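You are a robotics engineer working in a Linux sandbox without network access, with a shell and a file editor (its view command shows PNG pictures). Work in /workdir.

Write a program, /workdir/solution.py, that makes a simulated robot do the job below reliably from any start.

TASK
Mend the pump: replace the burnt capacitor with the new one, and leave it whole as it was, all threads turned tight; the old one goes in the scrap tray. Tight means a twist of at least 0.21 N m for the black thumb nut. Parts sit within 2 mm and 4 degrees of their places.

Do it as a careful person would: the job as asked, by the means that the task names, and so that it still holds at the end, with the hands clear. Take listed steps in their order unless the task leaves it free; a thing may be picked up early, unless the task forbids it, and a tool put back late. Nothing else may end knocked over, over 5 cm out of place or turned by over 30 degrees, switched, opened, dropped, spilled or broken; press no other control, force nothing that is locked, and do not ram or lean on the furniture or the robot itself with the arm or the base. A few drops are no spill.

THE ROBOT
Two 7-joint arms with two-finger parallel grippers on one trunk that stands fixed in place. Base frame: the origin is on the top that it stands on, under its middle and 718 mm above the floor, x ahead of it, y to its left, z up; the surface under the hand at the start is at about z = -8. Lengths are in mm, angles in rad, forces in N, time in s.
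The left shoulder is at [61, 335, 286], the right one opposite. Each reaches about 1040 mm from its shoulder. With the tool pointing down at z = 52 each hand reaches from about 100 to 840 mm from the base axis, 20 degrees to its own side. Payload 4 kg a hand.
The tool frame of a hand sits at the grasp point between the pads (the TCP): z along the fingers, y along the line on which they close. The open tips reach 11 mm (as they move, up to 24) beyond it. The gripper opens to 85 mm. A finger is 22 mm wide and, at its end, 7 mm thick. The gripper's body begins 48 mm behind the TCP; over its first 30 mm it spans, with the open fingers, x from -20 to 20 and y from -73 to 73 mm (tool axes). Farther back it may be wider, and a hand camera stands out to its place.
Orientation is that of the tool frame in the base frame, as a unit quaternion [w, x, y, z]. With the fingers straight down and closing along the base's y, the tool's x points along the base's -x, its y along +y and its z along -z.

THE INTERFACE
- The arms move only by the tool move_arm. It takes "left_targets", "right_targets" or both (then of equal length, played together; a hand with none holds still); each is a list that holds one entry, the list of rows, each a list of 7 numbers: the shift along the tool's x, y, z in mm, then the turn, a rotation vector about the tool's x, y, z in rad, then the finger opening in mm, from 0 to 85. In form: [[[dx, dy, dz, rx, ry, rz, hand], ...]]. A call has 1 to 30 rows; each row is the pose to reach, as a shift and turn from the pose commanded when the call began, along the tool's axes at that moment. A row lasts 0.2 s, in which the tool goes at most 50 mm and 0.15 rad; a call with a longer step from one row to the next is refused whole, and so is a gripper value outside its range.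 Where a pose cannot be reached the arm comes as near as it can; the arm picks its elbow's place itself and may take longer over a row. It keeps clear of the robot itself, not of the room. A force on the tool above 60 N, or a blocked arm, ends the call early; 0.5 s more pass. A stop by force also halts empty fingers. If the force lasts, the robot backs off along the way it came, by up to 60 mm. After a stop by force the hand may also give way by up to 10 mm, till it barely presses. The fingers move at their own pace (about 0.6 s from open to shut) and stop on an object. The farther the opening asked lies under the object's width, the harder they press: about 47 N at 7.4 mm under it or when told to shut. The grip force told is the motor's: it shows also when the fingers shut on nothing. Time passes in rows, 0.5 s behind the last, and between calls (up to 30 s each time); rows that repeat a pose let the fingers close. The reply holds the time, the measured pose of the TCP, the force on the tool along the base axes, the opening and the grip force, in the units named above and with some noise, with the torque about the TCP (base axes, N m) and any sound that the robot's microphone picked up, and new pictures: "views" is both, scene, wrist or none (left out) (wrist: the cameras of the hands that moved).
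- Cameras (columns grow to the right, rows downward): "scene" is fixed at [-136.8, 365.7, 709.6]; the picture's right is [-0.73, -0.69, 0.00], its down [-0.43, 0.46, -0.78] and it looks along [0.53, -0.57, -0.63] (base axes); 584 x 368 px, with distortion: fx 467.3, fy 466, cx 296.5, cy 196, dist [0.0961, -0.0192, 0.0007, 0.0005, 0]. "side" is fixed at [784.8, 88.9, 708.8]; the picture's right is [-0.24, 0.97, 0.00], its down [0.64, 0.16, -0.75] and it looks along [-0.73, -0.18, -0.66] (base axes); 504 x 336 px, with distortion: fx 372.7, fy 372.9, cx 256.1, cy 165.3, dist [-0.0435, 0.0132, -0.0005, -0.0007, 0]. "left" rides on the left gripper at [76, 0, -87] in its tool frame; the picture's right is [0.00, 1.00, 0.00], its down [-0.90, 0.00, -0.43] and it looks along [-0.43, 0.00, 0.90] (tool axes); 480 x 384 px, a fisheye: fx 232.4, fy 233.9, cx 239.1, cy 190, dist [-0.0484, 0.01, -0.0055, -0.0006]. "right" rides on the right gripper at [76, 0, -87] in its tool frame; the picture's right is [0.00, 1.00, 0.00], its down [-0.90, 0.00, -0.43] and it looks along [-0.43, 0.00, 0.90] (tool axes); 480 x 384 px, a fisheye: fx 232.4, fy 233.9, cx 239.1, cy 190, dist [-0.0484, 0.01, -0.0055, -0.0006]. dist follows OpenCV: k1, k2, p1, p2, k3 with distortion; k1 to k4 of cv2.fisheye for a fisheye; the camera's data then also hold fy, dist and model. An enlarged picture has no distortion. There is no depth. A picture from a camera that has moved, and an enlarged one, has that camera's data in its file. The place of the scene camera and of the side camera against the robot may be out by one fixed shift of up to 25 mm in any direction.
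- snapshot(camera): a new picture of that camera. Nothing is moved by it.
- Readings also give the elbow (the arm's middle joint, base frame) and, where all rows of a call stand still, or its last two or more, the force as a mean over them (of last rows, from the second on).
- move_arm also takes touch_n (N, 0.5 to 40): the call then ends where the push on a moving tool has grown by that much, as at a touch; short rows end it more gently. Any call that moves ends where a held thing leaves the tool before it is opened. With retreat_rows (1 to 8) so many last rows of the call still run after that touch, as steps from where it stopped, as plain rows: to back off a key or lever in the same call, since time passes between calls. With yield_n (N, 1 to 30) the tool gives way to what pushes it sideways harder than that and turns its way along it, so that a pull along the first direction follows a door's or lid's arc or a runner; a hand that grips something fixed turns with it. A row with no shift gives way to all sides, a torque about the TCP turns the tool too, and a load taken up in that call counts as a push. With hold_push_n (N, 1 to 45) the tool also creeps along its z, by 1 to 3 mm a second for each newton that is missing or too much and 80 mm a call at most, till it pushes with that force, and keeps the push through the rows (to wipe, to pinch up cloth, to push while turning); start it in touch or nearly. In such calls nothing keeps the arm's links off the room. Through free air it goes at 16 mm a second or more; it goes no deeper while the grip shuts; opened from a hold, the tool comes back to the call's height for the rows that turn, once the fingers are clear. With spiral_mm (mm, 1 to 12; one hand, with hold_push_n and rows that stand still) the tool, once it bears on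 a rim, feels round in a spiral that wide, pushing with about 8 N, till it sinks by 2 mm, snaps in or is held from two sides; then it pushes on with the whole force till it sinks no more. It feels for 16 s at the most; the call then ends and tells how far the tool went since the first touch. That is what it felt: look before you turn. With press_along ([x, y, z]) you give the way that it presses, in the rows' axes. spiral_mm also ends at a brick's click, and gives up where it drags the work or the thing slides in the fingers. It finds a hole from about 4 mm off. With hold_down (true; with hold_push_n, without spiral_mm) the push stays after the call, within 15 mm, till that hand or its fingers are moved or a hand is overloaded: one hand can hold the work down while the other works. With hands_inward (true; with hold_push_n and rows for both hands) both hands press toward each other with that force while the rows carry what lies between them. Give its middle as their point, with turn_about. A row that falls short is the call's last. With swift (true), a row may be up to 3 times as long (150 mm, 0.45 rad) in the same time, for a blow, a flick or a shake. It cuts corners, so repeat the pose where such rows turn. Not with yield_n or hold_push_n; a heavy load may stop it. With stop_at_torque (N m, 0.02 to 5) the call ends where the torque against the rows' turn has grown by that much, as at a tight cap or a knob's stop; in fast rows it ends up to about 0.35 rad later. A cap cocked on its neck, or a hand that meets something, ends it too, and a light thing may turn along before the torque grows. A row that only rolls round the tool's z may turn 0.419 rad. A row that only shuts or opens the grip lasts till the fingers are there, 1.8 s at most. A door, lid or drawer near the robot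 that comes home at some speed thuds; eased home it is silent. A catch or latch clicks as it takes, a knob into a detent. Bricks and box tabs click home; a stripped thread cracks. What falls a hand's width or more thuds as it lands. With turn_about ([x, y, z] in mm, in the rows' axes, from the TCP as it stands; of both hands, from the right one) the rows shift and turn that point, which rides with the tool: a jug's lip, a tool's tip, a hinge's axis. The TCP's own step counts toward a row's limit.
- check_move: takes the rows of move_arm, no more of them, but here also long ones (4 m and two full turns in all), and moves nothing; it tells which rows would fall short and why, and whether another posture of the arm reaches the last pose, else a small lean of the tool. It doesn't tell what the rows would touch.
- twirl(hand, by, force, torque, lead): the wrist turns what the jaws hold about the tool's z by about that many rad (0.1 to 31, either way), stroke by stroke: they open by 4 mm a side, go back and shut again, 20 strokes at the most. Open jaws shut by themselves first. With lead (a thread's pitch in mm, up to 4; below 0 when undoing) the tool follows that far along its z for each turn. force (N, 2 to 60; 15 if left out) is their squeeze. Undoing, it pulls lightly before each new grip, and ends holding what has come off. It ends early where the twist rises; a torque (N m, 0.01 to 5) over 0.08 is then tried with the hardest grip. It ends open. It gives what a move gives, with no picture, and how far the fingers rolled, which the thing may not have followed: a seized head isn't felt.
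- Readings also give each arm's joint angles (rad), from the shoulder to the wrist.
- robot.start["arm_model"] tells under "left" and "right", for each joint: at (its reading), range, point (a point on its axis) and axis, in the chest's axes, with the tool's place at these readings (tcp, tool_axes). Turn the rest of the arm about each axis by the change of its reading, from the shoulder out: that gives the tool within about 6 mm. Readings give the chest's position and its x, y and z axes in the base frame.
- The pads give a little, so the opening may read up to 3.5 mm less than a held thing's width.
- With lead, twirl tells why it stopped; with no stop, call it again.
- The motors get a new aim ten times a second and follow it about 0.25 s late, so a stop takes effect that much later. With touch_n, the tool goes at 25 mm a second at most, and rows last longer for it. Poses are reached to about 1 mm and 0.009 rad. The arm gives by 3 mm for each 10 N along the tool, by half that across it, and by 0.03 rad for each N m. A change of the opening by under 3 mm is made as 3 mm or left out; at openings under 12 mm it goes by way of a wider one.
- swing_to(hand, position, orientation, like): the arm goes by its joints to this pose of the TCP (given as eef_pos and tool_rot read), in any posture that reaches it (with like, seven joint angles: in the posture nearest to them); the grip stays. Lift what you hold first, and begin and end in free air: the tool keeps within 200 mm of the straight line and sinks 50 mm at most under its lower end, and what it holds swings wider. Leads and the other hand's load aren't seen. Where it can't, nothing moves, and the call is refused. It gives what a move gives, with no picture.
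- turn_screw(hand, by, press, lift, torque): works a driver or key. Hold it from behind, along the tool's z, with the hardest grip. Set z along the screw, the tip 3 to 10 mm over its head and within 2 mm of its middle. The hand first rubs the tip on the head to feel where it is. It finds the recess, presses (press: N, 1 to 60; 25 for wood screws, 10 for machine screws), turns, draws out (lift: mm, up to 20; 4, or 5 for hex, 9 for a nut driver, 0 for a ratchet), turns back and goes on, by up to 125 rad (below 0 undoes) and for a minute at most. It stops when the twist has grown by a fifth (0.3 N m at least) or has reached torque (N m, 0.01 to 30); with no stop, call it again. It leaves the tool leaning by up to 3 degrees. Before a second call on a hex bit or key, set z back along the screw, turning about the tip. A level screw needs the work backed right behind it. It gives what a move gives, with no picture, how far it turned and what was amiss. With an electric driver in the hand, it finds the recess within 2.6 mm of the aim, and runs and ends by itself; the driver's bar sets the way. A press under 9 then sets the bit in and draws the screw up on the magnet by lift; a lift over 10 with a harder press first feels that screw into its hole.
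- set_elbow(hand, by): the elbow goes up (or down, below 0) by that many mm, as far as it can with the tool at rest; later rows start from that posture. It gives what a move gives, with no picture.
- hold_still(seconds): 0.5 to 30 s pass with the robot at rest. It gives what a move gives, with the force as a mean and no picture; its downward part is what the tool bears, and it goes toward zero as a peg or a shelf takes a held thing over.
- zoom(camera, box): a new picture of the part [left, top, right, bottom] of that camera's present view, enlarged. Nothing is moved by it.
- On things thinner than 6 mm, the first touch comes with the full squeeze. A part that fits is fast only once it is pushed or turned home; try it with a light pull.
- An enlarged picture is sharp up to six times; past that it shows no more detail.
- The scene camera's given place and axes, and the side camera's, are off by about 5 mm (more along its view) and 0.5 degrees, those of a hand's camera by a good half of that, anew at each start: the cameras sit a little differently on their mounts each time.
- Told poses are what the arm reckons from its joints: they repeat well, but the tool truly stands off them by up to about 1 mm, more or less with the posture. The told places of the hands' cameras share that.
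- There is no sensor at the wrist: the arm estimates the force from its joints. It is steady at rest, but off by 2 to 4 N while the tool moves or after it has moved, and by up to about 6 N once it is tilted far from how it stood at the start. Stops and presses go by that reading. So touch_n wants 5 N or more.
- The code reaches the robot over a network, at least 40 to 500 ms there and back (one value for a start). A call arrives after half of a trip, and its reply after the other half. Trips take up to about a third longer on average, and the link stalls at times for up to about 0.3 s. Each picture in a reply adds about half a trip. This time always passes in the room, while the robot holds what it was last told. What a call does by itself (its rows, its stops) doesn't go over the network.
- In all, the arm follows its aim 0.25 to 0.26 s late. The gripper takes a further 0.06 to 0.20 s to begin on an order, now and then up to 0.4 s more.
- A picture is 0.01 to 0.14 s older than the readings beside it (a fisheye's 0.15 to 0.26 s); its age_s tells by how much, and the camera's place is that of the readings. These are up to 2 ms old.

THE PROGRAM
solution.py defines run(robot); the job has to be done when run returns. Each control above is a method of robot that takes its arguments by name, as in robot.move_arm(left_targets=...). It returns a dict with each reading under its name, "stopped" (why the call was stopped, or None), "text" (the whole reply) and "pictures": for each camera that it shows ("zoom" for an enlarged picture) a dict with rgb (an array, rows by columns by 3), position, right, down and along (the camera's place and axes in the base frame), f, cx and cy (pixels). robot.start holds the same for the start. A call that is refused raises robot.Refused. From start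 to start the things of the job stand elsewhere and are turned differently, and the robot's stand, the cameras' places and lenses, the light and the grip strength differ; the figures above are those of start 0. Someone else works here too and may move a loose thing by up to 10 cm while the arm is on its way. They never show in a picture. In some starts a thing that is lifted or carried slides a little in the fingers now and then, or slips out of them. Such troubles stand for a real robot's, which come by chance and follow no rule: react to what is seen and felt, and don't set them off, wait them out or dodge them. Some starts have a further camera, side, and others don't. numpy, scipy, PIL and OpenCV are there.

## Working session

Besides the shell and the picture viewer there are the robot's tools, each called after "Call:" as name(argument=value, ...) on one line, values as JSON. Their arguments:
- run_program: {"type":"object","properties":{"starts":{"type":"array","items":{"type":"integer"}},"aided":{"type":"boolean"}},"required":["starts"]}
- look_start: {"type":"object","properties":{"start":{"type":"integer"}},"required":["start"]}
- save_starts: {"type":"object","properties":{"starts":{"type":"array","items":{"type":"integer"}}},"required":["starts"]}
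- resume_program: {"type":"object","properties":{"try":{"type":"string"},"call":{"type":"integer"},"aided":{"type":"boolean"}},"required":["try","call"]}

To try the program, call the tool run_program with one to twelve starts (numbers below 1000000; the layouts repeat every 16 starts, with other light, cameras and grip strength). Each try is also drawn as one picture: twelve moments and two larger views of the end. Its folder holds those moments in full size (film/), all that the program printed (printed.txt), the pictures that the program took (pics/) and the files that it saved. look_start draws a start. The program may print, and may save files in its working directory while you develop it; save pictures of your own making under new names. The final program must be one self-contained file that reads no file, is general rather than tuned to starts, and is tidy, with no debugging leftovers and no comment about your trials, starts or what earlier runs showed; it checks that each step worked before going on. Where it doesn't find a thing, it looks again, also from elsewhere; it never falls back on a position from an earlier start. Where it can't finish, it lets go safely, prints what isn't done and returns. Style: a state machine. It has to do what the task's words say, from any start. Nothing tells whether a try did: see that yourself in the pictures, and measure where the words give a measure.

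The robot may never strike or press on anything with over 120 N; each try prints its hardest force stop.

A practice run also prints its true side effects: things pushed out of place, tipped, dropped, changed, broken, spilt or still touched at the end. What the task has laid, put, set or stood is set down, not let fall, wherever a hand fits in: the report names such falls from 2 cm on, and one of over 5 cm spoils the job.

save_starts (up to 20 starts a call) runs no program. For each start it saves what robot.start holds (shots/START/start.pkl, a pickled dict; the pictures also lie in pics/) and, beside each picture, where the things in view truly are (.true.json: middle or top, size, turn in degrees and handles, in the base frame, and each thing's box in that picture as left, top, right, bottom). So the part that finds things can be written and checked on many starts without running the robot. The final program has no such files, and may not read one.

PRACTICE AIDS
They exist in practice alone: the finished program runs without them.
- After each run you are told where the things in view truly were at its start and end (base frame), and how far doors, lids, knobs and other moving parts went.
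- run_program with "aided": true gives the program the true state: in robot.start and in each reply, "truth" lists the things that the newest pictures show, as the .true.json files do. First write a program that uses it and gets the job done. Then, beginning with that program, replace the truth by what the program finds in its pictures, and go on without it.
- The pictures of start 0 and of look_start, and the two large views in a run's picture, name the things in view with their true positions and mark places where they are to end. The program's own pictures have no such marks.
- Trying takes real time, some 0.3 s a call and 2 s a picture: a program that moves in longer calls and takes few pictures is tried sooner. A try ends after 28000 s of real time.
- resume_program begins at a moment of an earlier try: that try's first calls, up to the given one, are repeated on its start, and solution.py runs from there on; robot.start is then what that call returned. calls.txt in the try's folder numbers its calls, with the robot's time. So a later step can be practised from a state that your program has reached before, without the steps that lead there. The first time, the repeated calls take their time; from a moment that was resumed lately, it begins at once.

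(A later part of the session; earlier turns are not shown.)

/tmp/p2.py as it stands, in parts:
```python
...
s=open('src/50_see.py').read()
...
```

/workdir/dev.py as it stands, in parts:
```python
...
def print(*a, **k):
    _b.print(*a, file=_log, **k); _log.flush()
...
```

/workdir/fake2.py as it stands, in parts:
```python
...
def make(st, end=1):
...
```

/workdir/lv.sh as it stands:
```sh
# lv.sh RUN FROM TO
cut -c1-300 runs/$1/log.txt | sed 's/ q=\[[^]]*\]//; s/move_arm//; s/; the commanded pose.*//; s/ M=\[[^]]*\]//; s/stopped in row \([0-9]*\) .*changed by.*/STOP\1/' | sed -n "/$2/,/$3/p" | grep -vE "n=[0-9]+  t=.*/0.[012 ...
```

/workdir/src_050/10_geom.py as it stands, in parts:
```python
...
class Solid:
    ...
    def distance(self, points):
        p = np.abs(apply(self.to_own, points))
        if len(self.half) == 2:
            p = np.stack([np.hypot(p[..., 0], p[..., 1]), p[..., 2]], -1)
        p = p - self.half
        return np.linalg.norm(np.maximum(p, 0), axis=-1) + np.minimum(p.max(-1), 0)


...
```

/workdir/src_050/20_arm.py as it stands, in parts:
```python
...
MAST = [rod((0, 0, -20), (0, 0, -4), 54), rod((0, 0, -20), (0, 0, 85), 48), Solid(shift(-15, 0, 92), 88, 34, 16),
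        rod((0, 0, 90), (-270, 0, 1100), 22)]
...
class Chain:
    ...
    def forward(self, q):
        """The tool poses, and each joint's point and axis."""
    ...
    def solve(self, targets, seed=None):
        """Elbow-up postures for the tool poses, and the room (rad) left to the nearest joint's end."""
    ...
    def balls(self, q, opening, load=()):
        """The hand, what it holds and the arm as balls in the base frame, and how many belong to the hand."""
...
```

Call:
run_program(starts=[161,162,163,165,169,170,171,172,173,174,196,200], aided=true)

```text
start 161: the program ran to its end; ended at 1123 s after 393 calls; force stops 0; side effects: none; picture: runs/051_start161/film.png
truly, at the start (base frame, mm): blue water pump middle [223.0, 41.0, 86.0], turned -84.0 degrees; grey terminal cover middle [222.0, 53.0, 138.0], turned -84.0 degrees; new capacitor middle [220.0, 168.0, 9.0], turned -69.0 degrees; black thumb nut middle [224.0, 31.0, 177.0], turned -61.0 degrees; scrap tray top [247.0, -156.0, -1.0], turned -52.0 degrees; water pump leaflet middle [461.0, 74.0, 121.0], turned -81.0 degrees; spares block middle [206.0, 248.0, 5.0], turned -54.0 degrees; work cloth middle [578.0, 315.0, -4.0], its own corners [[237.0, 662.0, -3.0], [416.0, -134.0, -5.0], [878.0, 4.0, -5.0], [751.0, 729.0, -4.0]], 100% lying open; red side cutters middle [660.0, 139.0, 4.0], turned 54.0 degrees; scrap tray middle [247.0, -156.0, 7.0], turned -52.0 degrees; ball bearing middle [687.0, 407.0, 57.0], turned -81.0 degrees
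truly, at the end (base frame, mm): blue water pump middle [224.0, 41.0, 86.0], turned -85.0 degrees; grey terminal cover middle [223.0, 53.0, 138.0], turned -85.0 degrees; new capacitor middle [222.0, 69.0, 132.0], turned 93.0 degrees; black thumb nut middle [225.0, 30.0, 176.0], turned 23.0 degrees; burnt capacitor middle [246.0, -151.0, 13.0], turned 37.0 degrees; scrap tray top [247.0, -156.0, -1.0], turned -52.0 degrees
truly, parts that move: red side cutters handle turns from 0 (shut) to 38 (open) degrees: -0 at the start, -0 to -0 on the way, -0 at the end; orange side cutters handle turns from 0 (shut) to 38 (open) degrees: 0 at the start, 0 to 0 on the way, 0 at the end
END finish 1122.5 right

start 162: the program ran to its end; ended at 1339 s after 487 calls; force stops 0; side effects: none; picture: runs/051_start162/film.png
truly, at the start (base frame, mm): blue water pump middle [292.0, -14.0, 90.0], turned -86.0 degrees; grey terminal cover middle [291.0, -2.0, 144.0], turned -86.0 degrees; new capacitor middle [265.0, 233.0, 11.0], turned 117.0 degrees; black thumb nut middle [292.0, -24.0, 183.0], turned 109.0 degrees; scrap tray top [191.0, -277.0, 1.0], turned -100.0 degrees; water pump leaflet middle [467.0, -90.0, 125.0], turned -103.0 degrees; scrap tray middle [191.0, -277.0, 11.0], turned -100.0 degrees; spares block middle [317.0, 175.0, 7.0], turned -77.0 degrees
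truly, at the end (base frame, mm): blue water pump middle [292.0, -14.0, 90.0], turned -86.0 degrees; grey terminal cover middle [291.0, -2.0, 144.0], turned -86.0 degrees; new capacitor middle [290.0, 15.0, 137.0], turned 94.0 degrees; black thumb nut middle [292.0, -25.0, 183.0], turned -35.0 degrees; burnt capacitor middle [192.0, -278.0, 16.0], turned -40.0 degrees; scrap tray top [191.0, -277.0, 1.0], turned -100.0 degrees
truly, parts that move: red side cutters handle turns from 0 (shut) to 38 (open) degrees: -0 at the start, -0 to -0 on the way, -0 at the end; orange side cutters handle turns from 0 (shut) to 38 (open) degrees: 0 at the start, 0 to 0 on the way, 0 at the end
fit_cover#252: the cover slipped out of the left hand
take_nut#337: the nut is not where it was
END finish 1338.3 left

start 163: the program ran to its end; ended at 997 s after 375 calls; force stops 0; side effects: none; picture: runs/051_start163/film.png
truly, at the start (base frame, mm): blue water pump middle [125.0, -3.0, 89.0], turned -104.0 degrees; grey terminal cover middle [128.0, 10.0, 145.0], turned -104.0 degrees; new capacitor middle [282.0, 221.0, 11.0], turned 134.0 degrees; black thumb nut middle [123.0, -13.0, 185.0], turned 63.0 degrees; scrap tray top [183.0, -240.0, -2.0], turned -73.0 degrees; water pump leaflet middle [468.0, -89.0, 117.0], turned -102.0 degrees; spares block middle [263.0, 165.0, 4.0], turned -92.0 degrees; work cloth middle [666.0, 92.0, -6.0], its own corners [[477.0, 540.0, -5.0], [350.0, -266.0, -6.0], [831.0, -308.0, -6.0], [979.0, 413.0, -5.0]], 100% lying open
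truly, at the end (base frame, mm): blue water pump middle [125.0, -3.0, 89.0], turned -104.0 degrees; grey terminal cover middle [128.0, 10.0, 145.0], turned -104.0 degrees; new capacitor middle [133.0, 27.0, 138.0], turned -104.0 degrees; black thumb nut middle [123.0, -14.0, 185.0], turned 39.0 degrees; burnt capacitor middle [181.0, -247.0, 12.0], turned -14.0 degrees; scrap tray top [183.0, -240.0, -2.0], turned -73.0 degrees
truly, parts that move: red side cutters handle turns from 0 (shut) to 38 (open) degrees: -0 at the start, -0 to -0 on the way, -0 at the end; orange side cutters handle turns from 0 (shut) to 38 (open) degrees: 0 at the start, 0 to 0 on the way, 0 at the end
END finish 996.4 left

start 165: the program ran to its end; ended at 1080 s after 409 calls; force stops 0; side effects: none; picture: runs/051_start165/film.png
truly, at the start (base frame, mm): blue water pump middle [153.0, -109.0, 86.0], turned -68.0 degrees; grey terminal cover middle [148.0, -98.0, 141.0], turned -68.0 degrees; new capacitor middle [307.0, 75.0, 6.0], turned -143.0 degrees; black thumb nut middle [157.0, -119.0, 183.0], turned -100.0 degrees; scrap tray top [303.0, -297.0, -5.0], turned -81.0 degrees; water pump leaflet middle [474.0, -90.0, 115.0], turned -85.0 degrees; red side cutters middle [678.0, -40.0, 0.0], turned 50.0 degrees; red side cutters handle middle [688.0, -64.0, 0.0], turned to -0.0 degrees (shut 0.0, open 38.0)
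truly, at the end (base frame, mm): blue water pump middle [152.0, -110.0, 86.0], turned -70.0 degrees; grey terminal cover middle [147.0, -98.0, 141.0], turned -70.0 degrees; new capacitor middle [141.0, -82.0, 135.0], turned -70.0 degrees; black thumb nut middle [156.0, -120.0, 181.0], turned -150.0 degrees; burnt capacitor middle [301.0, -293.0, 10.0], turned 9.0 degrees; scrap tray top [303.0, -297.0, -5.0], turned -81.0 degrees
truly, parts that move: red side cutters handle turns from 0 (shut) to 38 (open) degrees: -0 at the start, -0 to -0 on the way, -0 at the end; orange side cutters handle turns from 0 (shut) to 38 (open) degrees: 0 at the start, 0 to 0 on the way, 0 at the end
END finish 1079.8 right

start 169: the program ran to its end; ended at 1036 s after 381 calls; force stops 0; side effects: none; picture: runs/051_start169/film.png
truly, at the start (base frame, mm): blue water pump middle [192.0, -43.0, 88.0], turned -98.0 degrees; grey terminal cover middle [194.0, -31.0, 142.0], turned -98.0 degrees; new capacitor middle [289.0, 163.0, 12.0], turned 76.0 degrees; black thumb nut middle [191.0, -54.0, 180.0], turned -98.0 degrees; scrap tray top [254.0, -263.0, -1.0], turned -104.0 degrees; water pump leaflet middle [461.0, 10.0, 120.0], turned -77.0 degrees; scrap tray middle [254.0, -263.0, 9.0], turned -104.0 degrees; spares block middle [229.0, 174.0, 5.0], turned -91.0 degrees
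truly, at the end (base frame, mm): blue water pump middle [192.0, -44.0, 88.0], turned -97.0 degrees; grey terminal cover middle [194.0, -31.0, 142.0], turned -97.0 degrees; new capacitor middle [196.0, -14.0, 135.0], turned -97.0 degrees; black thumb nut middle [191.0, -54.0, 180.0], turned 53.0 degrees; burnt capacitor middle [254.0, -271.0, 14.0], turned 167.0 degrees; scrap tray top [254.0, -263.0, -1.0], turned -104.0 degrees
truly, parts that move: red side cutters handle turns from 0 (shut) to 38 (open) degrees: 0 at the start, 0 to 0 on the way, 0 at the end; orange side cutters handle turns from 0 (shut) to 38 (open) degrees: -0 at the start, -0 to -0 on the way, -0 at the end
END finish 1035.5 left

start 170: the program ran to its end; ended at 1083 s after 402 calls; force stops 0; side effects: none; picture: runs/051_start170/film.png
truly, at the start (base frame, mm): blue water pump middle [259.0, 14.0, 91.0], turned -108.0 degrees; grey terminal cover middle [263.0, 26.0, 145.0], turned -108.0 degrees; new capacitor middle [290.0, 211.0, 13.0], turned -10.0 degrees; black thumb nut middle [256.0, 4.0, 184.0], turned -108.0 degrees; scrap tray top [260.0, -241.0, 3.0], turned -85.0 degrees; water pump leaflet middle [471.0, -9.0, 126.0], turned -91.0 degrees; spares block middle [239.0, 208.0, 9.0], turned -98.0 degrees; scrap tray middle [260.0, -241.0, 12.0], turned -85.0 degrees
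truly, at the end (base frame, mm): blue water pump middle [258.0, 14.0, 91.0], turned -108.0 degrees; grey terminal cover middle [262.0, 25.0, 145.0], turned -108.0 degrees; new capacitor middle [268.0, 42.0, 139.0], turned -108.0 degrees; black thumb nut middle [255.0, 4.0, 184.0], turned -30.0 degrees; burnt capacitor middle [258.0, -247.0, 17.0], turned 155.0 degrees; scrap tray top [260.0, -241.0, 3.0], turned -85.0 degrees
truly, parts that move: red side cutters handle turns from 0 (shut) to 38 (open) degrees: -0 at the start, -0 to -0 on the way, -0 at the end
END finish 1083.4 left

start 171: the program ran to its end; ended at 1160 s after 426 calls; force stops 0; side effects: none; picture: runs/051_start171/film.png
truly, at the start (base frame, mm): blue water pump middle [194.0, -153.0, 94.0], turned -13.0 degrees; grey terminal cover middle [181.0, -150.0, 149.0], turned -13.0 degrees; new capacitor middle [303.0, 78.0, 13.0], turned -19.0 degrees; black thumb nut middle [204.0, -156.0, 188.0], turned -13.0 degrees; scrap tray top [314.0, -347.0, 2.0], turned -62.0 degrees; water pump leaflet middle [483.0, -113.0, 126.0], turned -77.0 degrees; scrap tray middle [314.0, -347.0, 10.0], turned -62.0 degrees
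truly, at the end (base frame, mm): blue water pump middle [194.0, -153.0, 94.0], turned -13.0 degrees; grey terminal cover middle [182.0, -150.0, 149.0], turned -13.0 degrees; new capacitor middle [165.0, -146.0, 142.0], turned -13.0 degrees; black thumb nut middle [205.0, -155.0, 188.0], turned 172.0 degrees; burnt capacitor middle [316.0, -347.0, 17.0], turned -123.0 degrees; scrap tray top [314.0, -347.0, 2.0], turned -62.0 degrees
truly, parts that move: red side cutters handle turns from 0 (shut) to 38 (open) degrees: -0 at the start, -0 to -0 on the way, -0 at the end
scrap_old#187: the left arm stopped short: stopped in row 8 (left hand): the arm was blocked; the commanded pose is now the measured one
END finish 1160.1 left

start 172: the program ran to its end; ended at 938 s after 386 calls; force stops 0; side effects: none; picture: runs/051_start172/film.png
truly, at the start (base frame, mm): blue water pump middle [205.0, -75.0, 94.0], turned -90.0 degrees; grey terminal cover middle [205.0, -63.0, 149.0], turned -90.0 degrees; new capacitor middle [155.0, 151.0, 17.0], turned 155.0 degrees; black thumb nut middle [205.0, -86.0, 190.0], turned 106.0 degrees; scrap tray top [298.0, -288.0, 3.0], turned -52.0 degrees; water pump leaflet middle [469.0, -48.0, 131.0], turned -77.0 degrees; red side cutters middle [662.0, 31.0, 8.0], turned 59.0 degrees; scrap tray middle [298.0, -288.0, 12.0], turned -52.0 degrees; work cloth middle [568.0, 200.0, 0.0], its own corners [[202.0, 521.0, 1.0], [439.0, -259.0, 0.0], [890.0, -88.0, 0.0], [709.0, 626.0, 1.0]], 100% lying open; red side cutters handle middle [676.0, 9.0, 8.0], turned to -0.0 degrees (shut 0.0, open 38.0)
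truly, at the end (base frame, mm): blue water pump middle [205.0, -76.0, 94.0], turned -90.0 degrees; grey terminal cover middle [205.0, -63.0, 149.0], turned -90.0 degrees; new capacitor middle [205.0, -46.0, 142.0], turned -90.0 degrees; black thumb nut middle [205.0, -87.0, 188.0], turned 1.0 degrees; burnt capacitor middle [299.0, -287.0, 18.0], turned -112.0 degrees; scrap tray top [298.0, -288.0, 3.0], turned -52.0 degrees
truly, parts that move: red side cutters handle turns from 0 (shut) to 38 (open) degrees: -0 at the start, -0 to -0 on the way, -0 at the end; orange side cutters handle turns from 0 (shut) to 38 (open) degrees: -0 at the start, -0 to -0 on the way, -0 at the end
take_cover#232: the left hand has no proper hold of the cover
take_cover#238: the cover is not where it was
END finish 937.8 left

start 173: the program ran to its end; ended at 1067 s after 390 calls; force stops 0; side effects: none; picture: runs/051_start173/film.png
truly, at the start (base frame, mm): blue water pump middle [234.0, 30.0, 95.0], turned -110.0 degrees; grey terminal cover middle [239.0, 42.0, 150.0], turned -110.0 degrees; new capacitor middle [207.0, 297.0, 13.0], turned 86.0 degrees; black thumb nut middle [231.0, 20.0, 190.0], turned -110.0 degrees; scrap tray top [288.0, -216.0, 3.0], turned -97.0 degrees; water pump leaflet middle [476.0, 34.0, 125.0], turned -84.0 degrees; scrap tray middle [288.0, -216.0, 12.0], turned -97.0 degrees; spares block middle [202.0, 224.0, 9.0], turned -97.0 degrees
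truly, at the end (base frame, mm): blue water pump middle [235.0, 29.0, 95.0], turned -110.0 degrees; grey terminal cover middle [239.0, 42.0, 150.0], turned -110.0 degrees; new capacitor middle [245.0, 58.0, 143.0], turned 72.0 degrees; black thumb nut middle [231.0, 19.0, 190.0], turned -80.0 degrees; burnt capacitor middle [308.0, -217.0, 18.0], turned 159.0 degrees; scrap tray top [289.0, -215.0, 3.0], turned -97.0 degrees
truly, parts that move: red side cutters handle turns from 0 (shut) to 38 (open) degrees: -0 at the start, -0 to -0 on the way, -0 at the end
END finish 1067.3 left

start 174: the program ran to its end; ended at 1212 s after 391 calls; force stops 0; side effects: none; picture: runs/051_start174/film.png
truly, at the start (base frame, mm): blue water pump middle [225.0, -174.0, 94.0], turned -74.0 degrees; grey terminal cover middle [221.0, -161.0, 150.0], turned -74.0 degrees; new capacitor middle [340.0, 173.0, 12.0], turned 49.0 degrees; black thumb nut middle [228.0, -184.0, 190.0], turned -74.0 degrees; scrap tray top [226.0, -419.0, 1.0], turned -73.0 degrees; water pump leaflet middle [456.0, -208.0, 130.0], turned -95.0 degrees; spares block middle [235.0, 27.0, 7.0], turned -92.0 degrees; scrap tray middle [226.0, -419.0, 11.0], turned -73.0 degrees
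truly, at the end (base frame, mm): blue water pump middle [226.0, -174.0, 94.0], turned -74.0 degrees; grey terminal cover middle [223.0, -161.0, 150.0], turned -74.0 degrees; new capacitor middle [218.0, -144.0, 144.0], turned -74.0 degrees; black thumb nut middle [229.0, -184.0, 190.0], turned 122.0 degrees; burnt capacitor middle [226.0, -419.0, 16.0], turned -43.0 degrees; scrap tray top [226.0, -419.0, 1.0], turned -73.0 degrees
truly, parts that move: red side cutters handle turns from 0 (shut) to 38 (open) degrees: -0 at the start, -0 to -0 on the way, -0 at the end; orange side cutters handle turns from 0 (shut) to 38 (open) degrees: 0 at the start, 0 to 0 on the way, 0 at the end
END finish 1211.8 left

start 196: the program ran to its end; ended at 1080 s after 404 calls; force stops 0; side effects: none; picture: runs/051_start196/film.png
truly, at the start (base frame, mm): blue water pump middle [204.0, 372.0, 95.0], turned 72.0 degrees; grey terminal cover middle [199.0, 359.0, 156.0], turned 72.0 degrees; new capacitor middle [16.0, 66.0, 6.0], turned 69.0 degrees; black thumb nut middle [207.0, 384.0, 200.0], turned 72.0 degrees; scrap tray top [118.0, 634.0, -6.0], turned 63.0 degrees
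truly, at the end (base frame, mm): blue water pump middle [204.0, 372.0, 95.0], turned 72.0 degrees; grey terminal cover middle [200.0, 359.0, 156.0], turned 72.0 degrees; new capacitor middle [194.0, 341.0, 149.0], turned 71.0 degrees; black thumb nut middle [207.0, 384.0, 200.0], turned -34.0 degrees; burnt capacitor middle [117.0, 633.0, 10.0], turned -26.0 degrees; scrap tray top [118.0, 634.0, -6.0], turned 63.0 degrees
truly, parts that move: red side cutters handle turns from 0 (shut) to 38 (open) degrees: -0 at the start, -0 to -0 on the way, -0 at the end
END finish 1079.5 left

start 200: the program ran to its end; ended at 3474 s after 995 calls; force stops 0; side effects: pump nut on the floor; picture: runs/051_start200/film.png
truly, at the start (base frame, mm): blue water pump middle [131.0, 16.0, 97.0], turned 87.0 degrees; grey terminal cover middle [130.0, 3.0, 155.0], turned 87.0 degrees; new capacitor middle [-9.0, -88.0, 14.0], turned -93.0 degrees; black thumb nut middle [132.0, 28.0, 196.0], turned -95.0 degrees; scrap tray top [15.0, 203.0, 2.0], turned 90.0 degrees
truly, at the end (base frame, mm): blue water pump middle [131.0, 16.0, 97.0], turned 87.0 degrees; grey terminal cover middle [131.0, 3.0, 154.0], turned 87.0 degrees; new capacitor middle [130.0, -14.0, 148.0], turned -94.0 degrees; black thumb nut middle [1788.0, 883.0, -703.0], turned -158.0 degrees; scrap tray top [16.0, 203.0, 2.0], turned 90.0 degrees
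park_nut#102: the nut slipped out of the right hand
plug_in#208: the new capacitor has rolled in the fingers
start_nut#274: the nut slipped out of the right hand
recover#360: the nut is not where it was
recover#458: the nut is not where it was
recover#534: the nut is not where it was
recover#643: the nut is not where it was
recover#733: the nut is not where it was
recover#823: the nut is not where it was
recover#911: the nut is not where it was
recover#991: the nut is not where it was
END give_up 3474.1 right
```

```bash
cd /workdir && ./lv.sh 051_start200 "== take_nut #26" "== recover" 200; echo; grep -A14 "== scrap_old" runs/051_start171/log.txt | head -40 | cut -c1-330;  grep -B12 "== scrap_old" runs/051_start171/log.txt | grep "#" | head -8 | cut -c1-250
```

```text
== take_nut #264 t=717.7 main=right size=1.031 table=-2.5 cpu=135
  picture v266_take_nut_zr
    fit nut 1 found 0.52 moved [ 0.2  -0.4   4.76] turned [-0.13  0.03 -0.19]
    fit nut 1 found 0.85 moved [ 0.27 -0.24  0.19] turned [-0.04  0.01  0.27]
  #271  right n=11 {'touch_n': 10.0} t=731.6 p=[161.7, 207.5, 24.2] F=[-1.0, 1.7, 0.6] w=42.0/0.0 
  #272  right n=1  t=732.8 p=[161.8, 207.5, 24.2] F=[-0.2, 1.2, 1.0] w=30.0/48.4 
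  #273  right n=4  t=735.0 p=[161.8, 208.0, 74.0] F=[-0.6, 0.7, -0.3] w=30.0/48.7 
   place nut [161.41 207.61  -1.68] x [ 0.72 -0.7   0.  ] z [0. 0. 1.]
== start_nut #273 t=735.0 main=right size=1.031 table=-2.5 cpu=138
  #274  right n=14  t=739.0 p=[164.1, 111.8, 208.3] F=[0.5, 2.0, -0.4] w=26.4/36.7 
!! TROUBLE start_nut the nut slipped out of the right hand ['start_nut', 'see_cover', 'peer', 'travel', 'play']
start_nut: the nut slipped out of the right hand
== recover #274 t=739.0 main=right size=1.031 table=-2.5 cpu=139

== scrap_old #180 t=548.3 main=left size=0.985 table=0.3 cpu=32
  #181 move_arm left n=8  t=551.0 p=[239.0, -223.9, 205.5] q=[1.16, 0.74, -0.22, 1.11, 0.16, 1.31, 1.07] F=[-0.6, -0.4, -0.1] M=[0.04, 0.14, -0.01] w=29.2/38.8 
  #182 move_arm left n=7  t=553.8 p=[313.3, -273.9, 145.8] q=[1.18, 0.98, 0.01, 0.79, -0.0, 1.37, 0.4] F=[-0.4, 0.8, -0.9] M=[-0.14, 0.08, -0.06] w=29.2/39.0 
  picture v183_scrap_old_zl
  #184 move_arm left n=8  t=557.2 p=[356.1, -287.4, 151.1] q=[1.52, 0.91, 0.41, 1.12, 0.19, 0.95, -0.53] F=[-1.3, 1.4, 1.3] M=[-0.05, -0.01, -0.26] w=29.2/39.1 
  #185 move_arm left n=8  t=559.5 p=[297.8, -334.7, 91.9] q=[1.79, 0.98, 0.6, 1.45, 0.34, 0.36, -1.26] F=[-2.9, -2.6, 3.3] M=[0.63, 0.13, 0.5] w=29.2/38.6 
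  #186 move_arm left n=8 {'touch_n': 10.0} t=561.8 p=[298.9, -335.7, 57.0] q=[1.78, 1.04, 0.59, 1.46, 0.4, 0.29, -1.37] F=[-2.3, -0.6, 1.6] M=[0.37, -0.11, 0.36] w=29.2/38.8 
  #187 move_arm left n=16 {'touch_n': 7.0} t=563.9 p=[299.8, -335.6, 53.7] q=[1.79, 1.06, 0.61, 1.47, 0.4, 0.28, -1.38] F=[-2.1, 1.2, 0.6] M=[0.03, -0.35, 0.12] w=29.2/39.1 the left forearm leant on something, up to 9 N | stops so far: 1 | stopped in row 8 (left hand): the arm was blocked; the commanded pose is now the measured 
!! TROUBLE scrap_old the left arm stopped short: stopped in row 8 (left hand): the arm was blocked; the commanded pose is now the measured one ['scrap_old', 'lower', 'feel']
   place tray [ 315.21 -346.44   -5.  ] x [-0.47  0.88  0.  ] z [0. 0. 1.]
scrap_old: the left arm stopped short: stopped in row 8 (left hand): the arm was blocked; the commanded pose is now the measured one
== recover #187 t=563.9 main=left size=0.985 table=0.3 cpu=33
  #188 move_arm left n=6  t=565.8 p=[299.0, -335.7, 79.3] q=[1.78, 1.0, 0.59, 1.47, 0.4, 0.32, -1.35] F=[-0.8, 1.1, -0.1] M=[-0.02, -0.04, -0.09] w=29.2/39.2 the left forearm leant on something, up to 6 N | stops so far: 1
  #189 move_arm left n=6  t=567.7 p=[298.7, -336.2, 103.5] q=[1.78, 0.96, 0.58, 1.46, 0.4, 0.36, -1.31] F=[-1.0, -0.2, -1.2] M=[0.25, -0.21, 0.28] w=29.2/38.9 stops so far: 1
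  picture v190_recover_zl
--
== scrap_old #190 t=567.7 main=left size=0.985 table=0.3 cpu=38
  #191 move_arm left n=7  t=575.8 p=[357.7, -286.0, 150.8] q=[1.43, 0.9, 0.23, 1.1, 0.35, 0.98, -0.59] F=[-2.9, -1.6, -0.2] M=[0.25, -0.11, 0.14] w=29.2/38.9 stops so far: 1
  #192 move_arm left n=7  t=578.0 p=[315.2, -277.4, 146.6] q=[1.11, 1.0, -0.17, 0.78, 0.15, 1.38, 0.33] F=[-0.7, -0.4, 0.6] M=[0.06, -0.02, -0.1] w=29.2/38.4 stops so far: 1
  picture v193_scrap_old_zl
  #194 move_arm left n=7  t=581.7 p=[343.7, -298.2, 145.0] q=[1.45, 0.92, 0.22, 1.08, 0.35, 0.99, -0.62] F=[-2.1, 0.8, 1.0] M=[0.02, -0.1, -0.05] w=29.2/39.1 stops so far: 1
  #195 move_arm left n=7  t=584.5 p=[298.1, -336.0, 95.1] q=[1.76, 0.96, 0.55, 1.46, 0.42, 0.36, -1.32] F=[-1.1, -0.4, 2.7] M=[0.44, 0.14, 0.15] w=29.2/38.9 stops so far: 1
  #196 move_arm left n=8 {'touch_n': 10.0} t=586.8 p=[298.9, -335.6, 58.9] q=[1.76, 1.03, 0.56, 1.46, 0.4, 0.31, -1.35] F=[-1.0, 0.4, 2.7] M=[0.33, 0.31, -0.01] w=29.2/39.0 stops so far: 1
  #197 move_arm left n=16 {'touch_n': 7.0} t=589.3 p=[298.7, -336.1, 54.4] q=[1.77, 1.04, 0.57, 1.46, 0.4, 0.29, -1.35] F=[-0.5, 0.9, 3.4] M=[0.17, 0.14, -0.01] w=29.2/38.4 stops so far: 1 | stopped in row 9 (left hand): the force on the tool changed by as much as was asked; the commanded pose now lies on the row's line, as far 
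  #198 move_arm left n=1  t=590.4 p=[298.7, -336.0, 54.2] q=[1.77, 1.04, 0.57, 1.46, 0.4, 0.29, -1.35] F=[-0.3, 0.9, 2.4] M=[0.19, 0.15, -0.02] w=41.4/0.1 stops so far: 1
  #199 move_arm left n=2  t=591.5 p=[298.8, -335.4, 104.0] q=[1.75, 0.94, 0.54, 1.45, 0.41, 0.37, -1.29] F=[-1.5, -1.3, 0.5] M=[0.39, -0.01, 0.22] w=41.4/0.0 stops so far: 1
   place old [ 327.59 -354.88   13.53] x [-0.62  0.4  -0.68] z [-0.57  0.36  0.73]
   place tray [ 314.23 -345.7    -5.  ] x [-0.47  0.88  0.  ] z [0. 0. 1.]
== check_tray #199 t=591.5 main=left size=0.985 table=0.3 cpu=39
  #200 move_arm left n=10  t=595.6 p=[445.6, -58.5, 292.6] q=[1.48, 0.52, 0.7, 1.44, 0.15, 1.07, -1.42] F=[-0.1, 2.5, 1.3] M=[-0.36, 0.2, -0.13] w=41.4/0.0 stops so far: 1
  #201 swing_to left n=0  t=598.2 p=[447.4, -59.7, 293.4] q=[1.06, 0.47, 0.01, 1.41, 0.52, 1.16, -1.7] F=[-2.3, 1.7, 1.0] M=[-0.12, 0.05, -0.04] w=41.4/0.0 stops so far: 1
  #172 move_arm right n=10 {'touch_n': 12} t=531.7 p=[208.8, -181.3, 153.7] q=[-0.29, 0.87, -0.34, 2.07, -0.4, 1.29, -0.35] F=[-0.7, 0.2, 2.9] M=[-0.18, -0.31, 0.15] w=0.0/27.4 
  #173 move_arm right n=14 {'touch_n': 9} t=534.7 p=[209.3, -181.2, 142.2] q=[-0.29, 0.91, -0.34, 2.06, -0.4, 1.28, -0.34] F=[0.2, 0.8, 3.9] M=[-0.24, -0.26, 0.23] w=0.0/27.8 stopped in row 11 (right hand): the force on the tool changed by as much as
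  #174 move_arm right n=8 {'hold_push_n': 35.0, 'hold_down': True, 'press_along': [0.9366156332635911, 0.0005040665367828656, 0.3503582472886422]} t=537.0 p=[209.5, -181.4, 141.8] q=[-0.29, 0.93, -0.33, 2.05, -0.4, 1.29, -0.34] F=[5.1, -1.4, 35.8] M=
  #175 move_arm left n=13  t=540.2 p=[163.0, -146.2, 203.3] q=[1.08, 0.56, -0.44, 1.5, 0.25, 1.14, 1.8] F=[-0.9, -0.4, -3.2] M=[-0.01, 0.07, -0.2] w=29.2/38.5 heard: pop
  #176 move_arm right n=3  t=541.5 p=[208.8, -180.8, 142.9] q=[-0.28, 0.88, -0.34, 2.07, -0.4, 1.25, -0.34] F=[-1.0, -0.1, 3.2] M=[-0.14, -0.19, 0.05] w=0.0/27.2 
  #177 move_arm right n=2  t=542.6 p=[242.4, -205.6, 159.9] q=[-0.32, 0.85, -0.31, 1.96, -0.36, 1.4, -0.37] F=[-1.9, -0.2, 0.7] M=[-0.08, -0.12, -0.01] w=0.0/28.0 
  #178 move_arm right n=7  t=544.7 p=[388.8, -412.1, 264.9] q=[-0.52, 0.44, -0.14, 1.55, -0.15, 1.59, -0.38] F=[-1.3, 0.0, 0.9] M=[-0.1, -0.17, -0.01] w=0.0/27.8 
  #179 move_arm right n=7  t=546.8 p=[377.5, -559.8, 421.6] q=[-0.63, 0.18, 0.01, 1.28, -0.0, 1.66, -0.42] F=[-0.6, -0.1, -0.6] M=[0.04, -0.18, -0.07] w=0.0/27.6 
```

View /workdir/runs/051_start200/film.png

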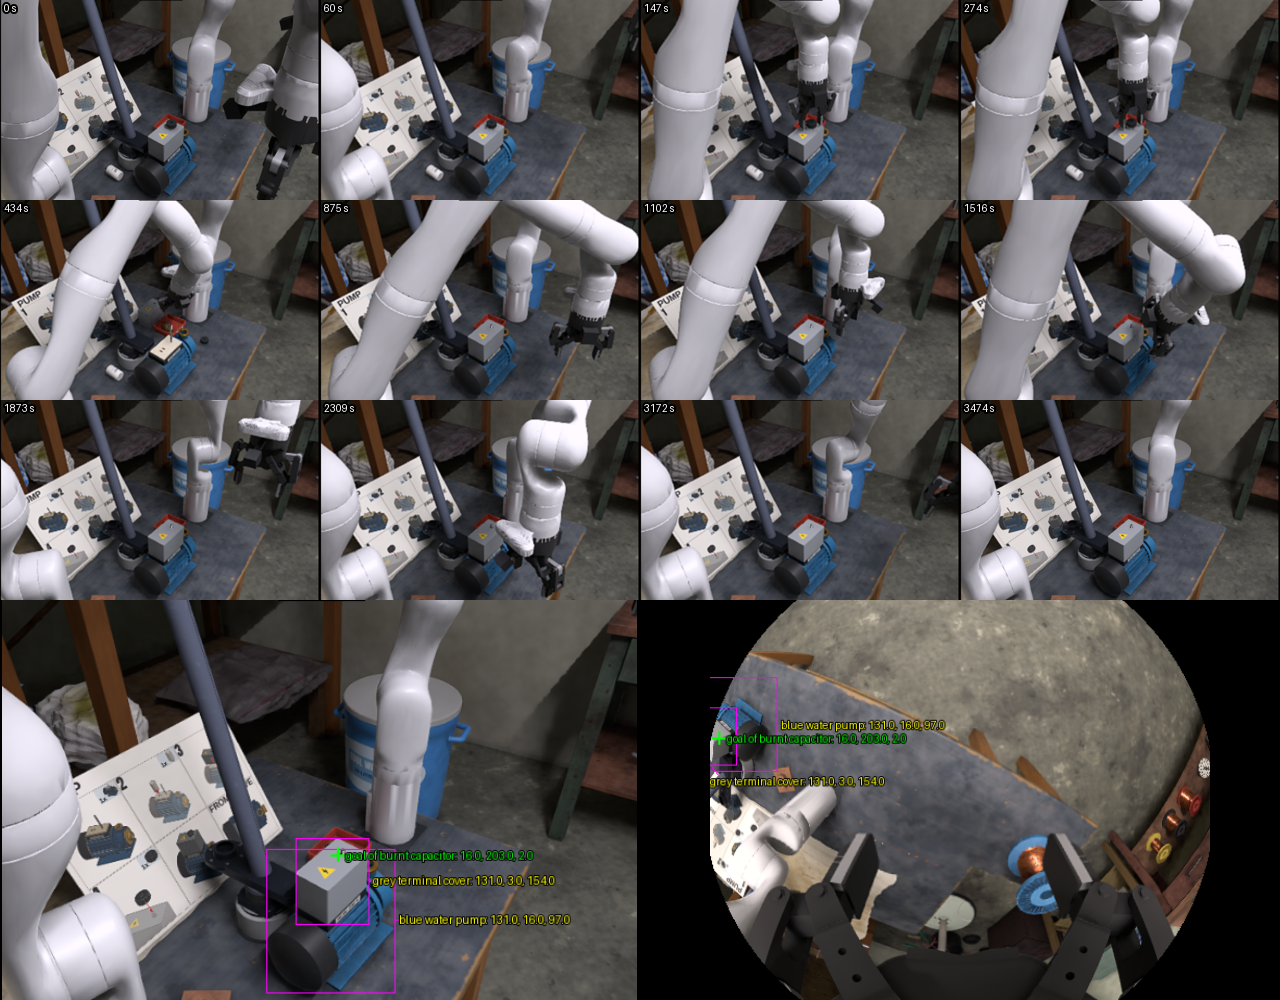

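```bash
cd /workdir && grep -E "leant|struck|bumped|brushed|knock" runs/*/log.txt | sed 's/move_arm//; s/ M=\[[^]]*\]//' | cut -c1-300 | head -30; echo; grep -ohE "\| [a-z][^|]*" runs/0[3-5]*/log.txt | sed 's/[0-9.-]\+/N/g' | sort | uniq -c | sort -rn | cut -c1-200 | head -30
```

```text
runs/009_start1/log.txt:  #20  right n=24  t=44.7 p=[278.7, 178.3, 65.7] q=[0.74, 1.22, -0.36, 0.87, -0.26, 1.55, 2.8] F=[-0.2, 0.4, 0.1] w=44.1/0.0 the right forearm leant on something, up to 16 N | head pan, tilt: [-0.531, 1.201]
runs/009_start1/log.txt:  #22  right n=2  t=46.5 p=[270.8, 186.8, 58.7] q=[0.75, 1.19, -0.34, 0.94, -0.27, 1.45, 2.82] F=[0.6, 0.6, -0.6] w=44.1/0.2 the right forearm leant on something, up to 67 N | head pan, tilt: [-0.531, 1.201] | hardest press of base, trunk or arm so far: 66 N | stops so far: 1
runs/023_start71/log.txt:  #408  left n=15 {'touch_n': 7.0} t=1194.8 p=[268.7, -278.7, 50.9] q=[1.79, 0.96, 0.44, 1.64, 0.96, 0.38, -1.99] F=[0.4, 0.4, 1.1] w=29.2/48.6 the left forearm leant on something, up to 13 N | stopped in row 9 (left hand): the force on the tool changed by as much as was ask
runs/037_start92/log.txt:  #154  left n=16 {'touch_n': 7.0} t=397.5 p=[280.4, -281.3, 52.9] q=[1.79, 0.99, 0.47, 1.56, 0.74, 0.44, -1.84] F=[0.7, -1.8, 2.2] w=29.1/50.8 the left forearm leant on something, up to 7 N | stopped in row 8 (left hand): the force on the tool changed by as much as was aske
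runs/046_start140/log.txt:  #160  left n=8 {'touch_n': 10.0} t=418.5 p=[281.0, -280.2, 56.1] q=[1.8, 0.99, 0.49, 1.56, 0.69, 0.44, -1.8] F=[2.5, 2.9, -0.9] w=29.2/37.2 the left forearm leant on something, up to 13 N
runs/051_start171/log.txt:  #187  left n=16 {'touch_n': 7.0} t=563.9 p=[299.8, -335.6, 53.7] q=[1.79, 1.06, 0.61, 1.47, 0.4, 0.28, -1.38] F=[-2.1, 1.2, 0.6] w=29.2/39.1 the left forearm leant on something, up to 9 N | stops so far: 1 | stopped in row 8 (left hand): the arm was blocked; the commanded
runs/051_start171/log.txt:  #188  left n=6  t=565.8 p=[299.0, -335.7, 79.3] q=[1.78, 1.0, 0.59, 1.47, 0.4, 0.32, -1.35] F=[-0.8, 1.1, -0.1] w=29.2/39.2 the left forearm leant on something, up to 6 N | stops so far: 1

   2421 | strokes: N
    266 | strokes: N 
    166 | stopped: the twist at the wrist rose to the torque asked for
    115 | fingers rolled: N 
     96 | stopped: it has come off its thread and is still held
     55 | stopped in row N (left hand): the force on the tool changed by as much as was asked; the commanded pose now lies on the row's line, as far along as the tool got
      4 | stopped: the grip shut on nothing
      4 | stopped in row N (left hand): the held thing left the tool; the commanded pose is now the measured one
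      2 | stops so far: N, the hardest at N N 
      2 | stops so far: N
      2 | stopped in row N (right hand): the force on the tool changed by as much as was asked; the commanded pose now lies on the row's line, as far along as the tool got
      2 | stopped in row N (left hand): the force on the tool passed its limit at N N (the readings are from after the stop); the commanded pose is now the measured one
      2 | heard: snap
      2 | heard: pop
      1 | stops so far: N 
      1 | stopped in row N (right hand): the held thing left the tool; the commanded pose is now the measured one
      1 | stopped in row N (left hand): the force on the tool changed by as much as was asked (forearm on the robot's body); the commanded pose now lies on the row's line, as far along as the tool got
      1 | stopped in row N (left hand): the arm was blocked; the commanded pose is now the measured one
```

```bash
cd /workdir && cat > t/mast.py <<'E'
import sys; sys.path.insert(0,'/workdir')
from fake2 import *
import re
r,job=make(0); arms={a.name:a for a in job.rig.arms}
rows=[]
for f in sorted(glob.glob('runs/04[2-7]_*/log.txt')+glob.glob('runs/05*/log.txt')):
    state=''
    Q={'left':[], 'right':[]}
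    for l in open(f):
        if l.startswith('=='): state=l.split()[1]
        m=re.match(r'\s+#(\d+) (\w+) (left|right) .* q=\[([^]]*)\]',l)
        if m: Q[m[3]].append((m[1],state,[float(x) for x in m[4].split(',')]))
    for h,L in Q.items():
        if not L: continue
        q=np.array([x[2] for x in L]); ch=arms[h].chain
        c,rad,n=ch.balls(q,40)
        d=np.min([s.distance(c[:,n:n+14])-rad[n:n+14] for s in MAST],axis=(0,2))
        i=d.argmin()
        T=ch.forward(q[i])[0][0]; p=ch.solve(T)[0]; c2=ch.balls(p,40)[0]
        d2=np.min([s.distance(c2[:,n:n+14])-rad[n:n+14] for s in MAST])
        rows.append((d[i],f.split('/')[1],h,L[i][0],L[i][1],q[i],d2))
rows.sort(key=lambda r:r[0])
print(len(rows))
for r in rows[:25]: print('%.0f'%r[0],*r[1:6],'planned %.0f'%r[6])
E
OMP_NUM_THREADS=1 python3 t/mast.py
```

```text
98
-2 047_start180 right 38 measure [ 2.46  0.59  1.03  1.96  0.82  0.15 -0.76] planned 28
0 046_start164 right 37 measure [ 2.44  0.58  1.    1.96  0.88  0.17 -0.82] planned 30
0 051_start196 right 37 measure [ 2.44  0.58  1.    1.96  0.9   0.17 -0.83] planned 30
1 042_start148 right 38 measure [ 2.42  0.56  0.95  1.96  1.04  0.2  -0.96] planned 27
17 051_start200 left 533 recover [1.83 0.77 0.02 1.55 0.09 1.16 0.24] planned 19
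23 051_start171 left 187 scrap_old [ 1.79  1.06  0.61  1.47  0.4   0.28 -1.38] planned 129
24 051_start200 right 608 recover [ 1.96  0.65  0.37  1.51 -0.26  1.03 -0.99] planned 57
24 047_start184 right 117 park_cover [ 1.82  0.78 -0.01  1.4   0.01  0.96 -0.26] planned 23
24 042_start168 right 232 take_cover [ 1.82  0.66 -0.02  1.47  0.02  1.03 -0.28] planned 23
25 046_start140 left 160 scrap_old [ 1.8   0.99  0.49  1.56  0.69  0.44 -1.8 ] planned 116
27 047_start155 left 187 scrap_old [ 1.78  1.05  0.58  1.46  0.45  0.3  -1.43] planned 127
32 046_start147 right 37 measure [ 1.8   0.14  0.    2.    0.48  1.02 -0.18] planned 32
33 042_start131 right 35 measure [ 2.33  0.15  0.61  2.02  0.38  0.97 -0.07] planned 33
33 050_start167 left 26 park_cover [ 1.99  0.73  0.74  1.77 -0.61  0.89 -0.44] planned 118
35 051_start163 right 35 measure [ 2.24  0.14  0.51  2.02  0.4   0.97 -0.09] planned 35
43 051_start165 left 42 measure [ 2.09  0.53  0.64  1.54  0.06  1.33 -0.42] planned 81
43 051_start162 left 375 take_nut [ 1.92  0.74  0.63  1.74 -0.55  0.85 -0.78] planned 119
44 042_start133 left 44 measure [ 2.08  0.53  0.63  1.52  0.06  1.34 -0.43] planned 82
46 046_start149 left 40 measure [ 2.07  0.53  0.62  1.53  0.07  1.34 -0.44] planned 83
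46 042_start139 left 62 measure [ 1.94  0.68  0.62  1.23 -0.    1.46 -0.35] planned 108
50 047_start158 left 61 measure [ 1.9   0.73  0.77  1.2  -0.1   1.49 -0.27] planned 141
51 046_start147 left 62 measure [ 1.86  0.26  0.16  1.85  0.28  1.29 -0.77] planned 51
55 051_start163 left 60 measure [ 1.62  0.27 -0.13  1.84  0.34  1.32 -0.85] planned 55
56 042_start131 left 60 measure [ 1.68  0.26 -0.05  1.84  0.33  1.31 -0.82] planned 56
58 047_start166 right 56 measure [ 1.7   0.21 -0.01  1.9   0.47  1.02 -0.12] planned 58
```

```bash
cd /workdir && grep -E "#(3[0-9]|4[0-2]) " runs/051_start196/log.txt | sed 's/move_arm//; s/ M=\[[^]]*\]//' | cut -c1-170; grep -h "robot's body" runs/*/log.txt | cut -c1-330; grep -h "elbow" runs/051_start171/calls.txt | head -2; head -c 600 runs/051_start171/calls.txt; sed -n 30,146p src/10_geom.py
```

```text
  #30 swing_to right n=0  t=70.5 p=[468.2, 46.3, 389.2] q=[0.72, 0.41, -0.04, 1.1, 0.01, 1.4, 1.85] F=[0.1, 1.5, -1.1] w=85.2/0.1 
  #31  right n=11  t=73.5 p=[189.1, 280.3, 375.0] q=[1.19, 0.53, -0.34, 1.02, 0.22, 1.28, 2.28] F=[0.2, -0.3, 0.8] w=85.2/0.1 
  #33  right n=9  t=76.2 p=[232.8, 299.1, 302.2] q=[0.93, 0.72, -0.35, 1.0, -0.25, 1.23, 1.92] F=[-0.4, -1.7, 2.3] w=85.2/0.1 
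  #35  right n=9  t=79.2 p=[183.6, 268.5, 277.0] q=[1.4, 0.35, 0.04, 1.77, -0.06, 0.32, 0.85] F=[-2.0, 0.3, 0.1] w=85.2/0.1 
  #37  right n=6  t=82.8 p=[137.2, 258.3, 262.5] q=[2.44, 0.58, 1.0, 1.96, 0.9, 0.17, -0.83] F=[-1.9, 1.5, -0.8] w=85.2/0.1 
  #38 swing_to right n=0  t=86.2 p=[136.9, 258.5, 262.4] q=[1.72, 0.43, -0.04, 1.93, 1.54, 0.65, -1.29] F=[-2.4, 0.7, -0.8] w=85.2/0.0 
  #40  right n=12  t=89.9 p=[456.2, 24.2, 346.4] q=[1.16, 0.38, 0.12, 1.48, 0.65, 1.2, -0.93] F=[-0.7, 2.6, -1.3] w=85.2/0.1 
  #41  right n=11  t=92.8 p=[432.3, 38.6, 380.2] q=[0.75, 0.51, 0.08, 0.94, -0.15, 1.68, -0.49] F=[0.8, -0.2, 1.1] w=85.2/0.0 
  #42  right n=11  t=95.6 p=[222.7, 324.5, 258.7] q=[1.09, 0.95, -0.2, 0.6, -0.24, 1.55, -0.14] F=[1.3, -1.4, 0.6] w=85.2/0.0 
  #115 move_arm left n=2  t=375.0 p=[215.9, 387.6, 223.3] q=[-2.78, -1.2, -0.53, 2.35, -0.52, 1.92, -2.6] F=[-1.2, 2.3, -1.0] M=[-0.19, -0.25, 0.09] w=49.7/0.2 stops so far: 1 | stopped in row 1 (left hand): the arm was blocked (arm near the robot's body); the commanded pose is now the measured one
!! TROUBLE unscrew the left arm stopped short: stopped in row 1 (left hand): the arm was blocked (arm near the robot's body); the commanded pose is now the measured one ['unscrew', 'turn_nut', 'leave_nut', 'advance', 'go']
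unscrew: the left arm stopped short: stopped in row 1 (left hand): the arm was blocked (arm near the robot's body); the commanded pose is now the measured one
  #154 move_arm left n=16 {'touch_n': 7.0} t=397.5 p=[280.4, -281.3, 52.9] q=[1.79, 0.99, 0.47, 1.56, 0.74, 0.44, -1.84] F=[0.7, -1.8, 2.2] M=[0.44, 0.26, 0.26] w=29.1/50.8 the left forearm leant on something, up to 7 N | stopped in row 8 (left hand): the force on the tool changed by as much as was asked (forearm on the robot's 
1 3.2 s move_arm
2 6.5 s move_arm
3 9.0 s swing_to
4 12.3 s move_arm
5 15.6 s move_arm
6 18.9 s move_arm
7 22.0 s move_arm
8 22.2 s snapshot
9 25.9 s move_arm
10 29.2 s move_arm
11 29.4 s snapshot
12 31.0 s move_arm
13 31.1 s snapshot
14 34.7 s move_arm
15 34.9 s snapshot
16 38.3 s move_arm
17 38.5 s snapshot
18 42.1 s move_arm
19 45.4 s move_arm
20 45.5 s snapshot
21 47.3 s move_arm
22 47.5 s snapshot
23 51.0 s move_arm
24 51.2 s snapshot
25 54.4 s move_arm
26 56.7 s move_arm
27 59.6 s swing_to
28 59.7 s zoom
29 67.3 s move_arm
30 69.6 s move_arm
31 69.7 s zoom
32 72.2 s move_arm
33 74.9 s sw    def __init__(self, name):
        super().__init__(f"the {name} is not where it was")
        self.name = name


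# ---------------------------------------------------------------- geometry

def unit(v):
    v = np.asarray(v, float)
    return v / (np.linalg.norm(v, axis=-1, keepdims=True) + 1e-12)


def turn(vector):
    return Rotation.from_rotvec(vector).as_matrix()


def turn_vector(matrix):
    return Rotation.from_matrix(matrix).as_rotvec()


def quaternion(T):
    return np.roll(Rotation.from_matrix(T[:3, :3]).as_quat(), 1).tolist()


def wrap(angle, period=2 * math.pi):
    return (angle + period / 2) % period - period / 2


def heading(angle):
    return np.array([math.cos(angle), math.sin(angle), 0.0])


def bearing(v):
    return math.atan2(v[1], v[0])


def pose(position=(0, 0, 0), axes=np.eye(3)):
    T = np.eye(4)
    T[:3, :3], T[:3, 3] = axes, position
    return T


def shift(x=0.0, y=0.0, z=0.0):
    return pose((x, y, z))


def spin(vector):
    return pose(axes=turn(vector))


def frame(position, z, x):
    """The pose with this z axis whose x axis is as near to x as can be."""
    z = unit(z)
    y = unit(np.cross(z, x))
    return pose(position, np.column_stack([np.cross(y, z), y, z]))


def upright(position, yaw):
    return frame(position, Z, heading(yaw))


def downward(position, yaw):
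    """A tool pose with the fingers down and the camera on the side that yaw names."""
    return frame(position, -Z, heading(yaw))


def inverse(T):
    return pose(-T[:3, :3].T @ T[:3, 3], T[:3, :3].T)


def apply(T, points):
    return np.asarray(points, float) @ T[:3, :3].T + T[:3, 3]


def nudged(T, step):
    """T moved by a shift and a rotation vector along its own axes."""
    return T @ pose(step[:3], turn(step[3:6]))


def gap(A, B):
    """The distance and the angle between two poses."""
    return np.linalg.norm(A[:3, 3] - B[:3, 3]), np.linalg.norm(turn_vector(A[:3, :3].T @ B[:3, :3]))


def line(A, B, step=40.0, angle=0.13):
    """The poses after A on the straight way to B."""
    D = inverse(A) @ B
    whole = np.r_[D[:3, 3], turn_vector(D[:3, :3])]
    n = max(1, math.ceil(np.linalg.norm(whole[:3]) / step), math.ceil(np.linalg.norm(whole[3:]) / angle))
    return [nudged(A, whole * i / n) for i in range(1, n + 1)]


def ring(radius, z=0.0, n=40):
    return np.array([radius * heading(a) + z * Z for a in np.arange(n) * 2 * math.pi / n])


def oblong(middle, length, width):
    return middle + np.array([(-1, -1, 0), (1, -1, 0), (1, 1, 0), (-1, 1, 0)]) * (length / 2, width / 2, 0)


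class Solid:
    """A box (three half sizes) or a cylinder along z (radius, half length)."""

    def __init__(self, T, *half):
        self.to_own, self.half = inverse(T), np.array(half, float)

    def distance(self, points):
        p = np.abs(apply(self.to_own, points))
        if len(self.half) == 2:
            p = np.stack([np.hypot(p[..., 0], p[..., 1]), p[..., 2]], -1)
        p = p - self.half
        return np.linalg.norm(np.maximum(p, 0), axis=-1) + np.minimum(p.max(-1), 0)


def rod(a, b, radius):
    a, b = np.array(a, float), np.array(b, float)
    return Solid(frame((a + b) / 2, b - a, [0.6, 0.7, 0.1]), radius, np.linalg.norm(b - a) / 2)
```

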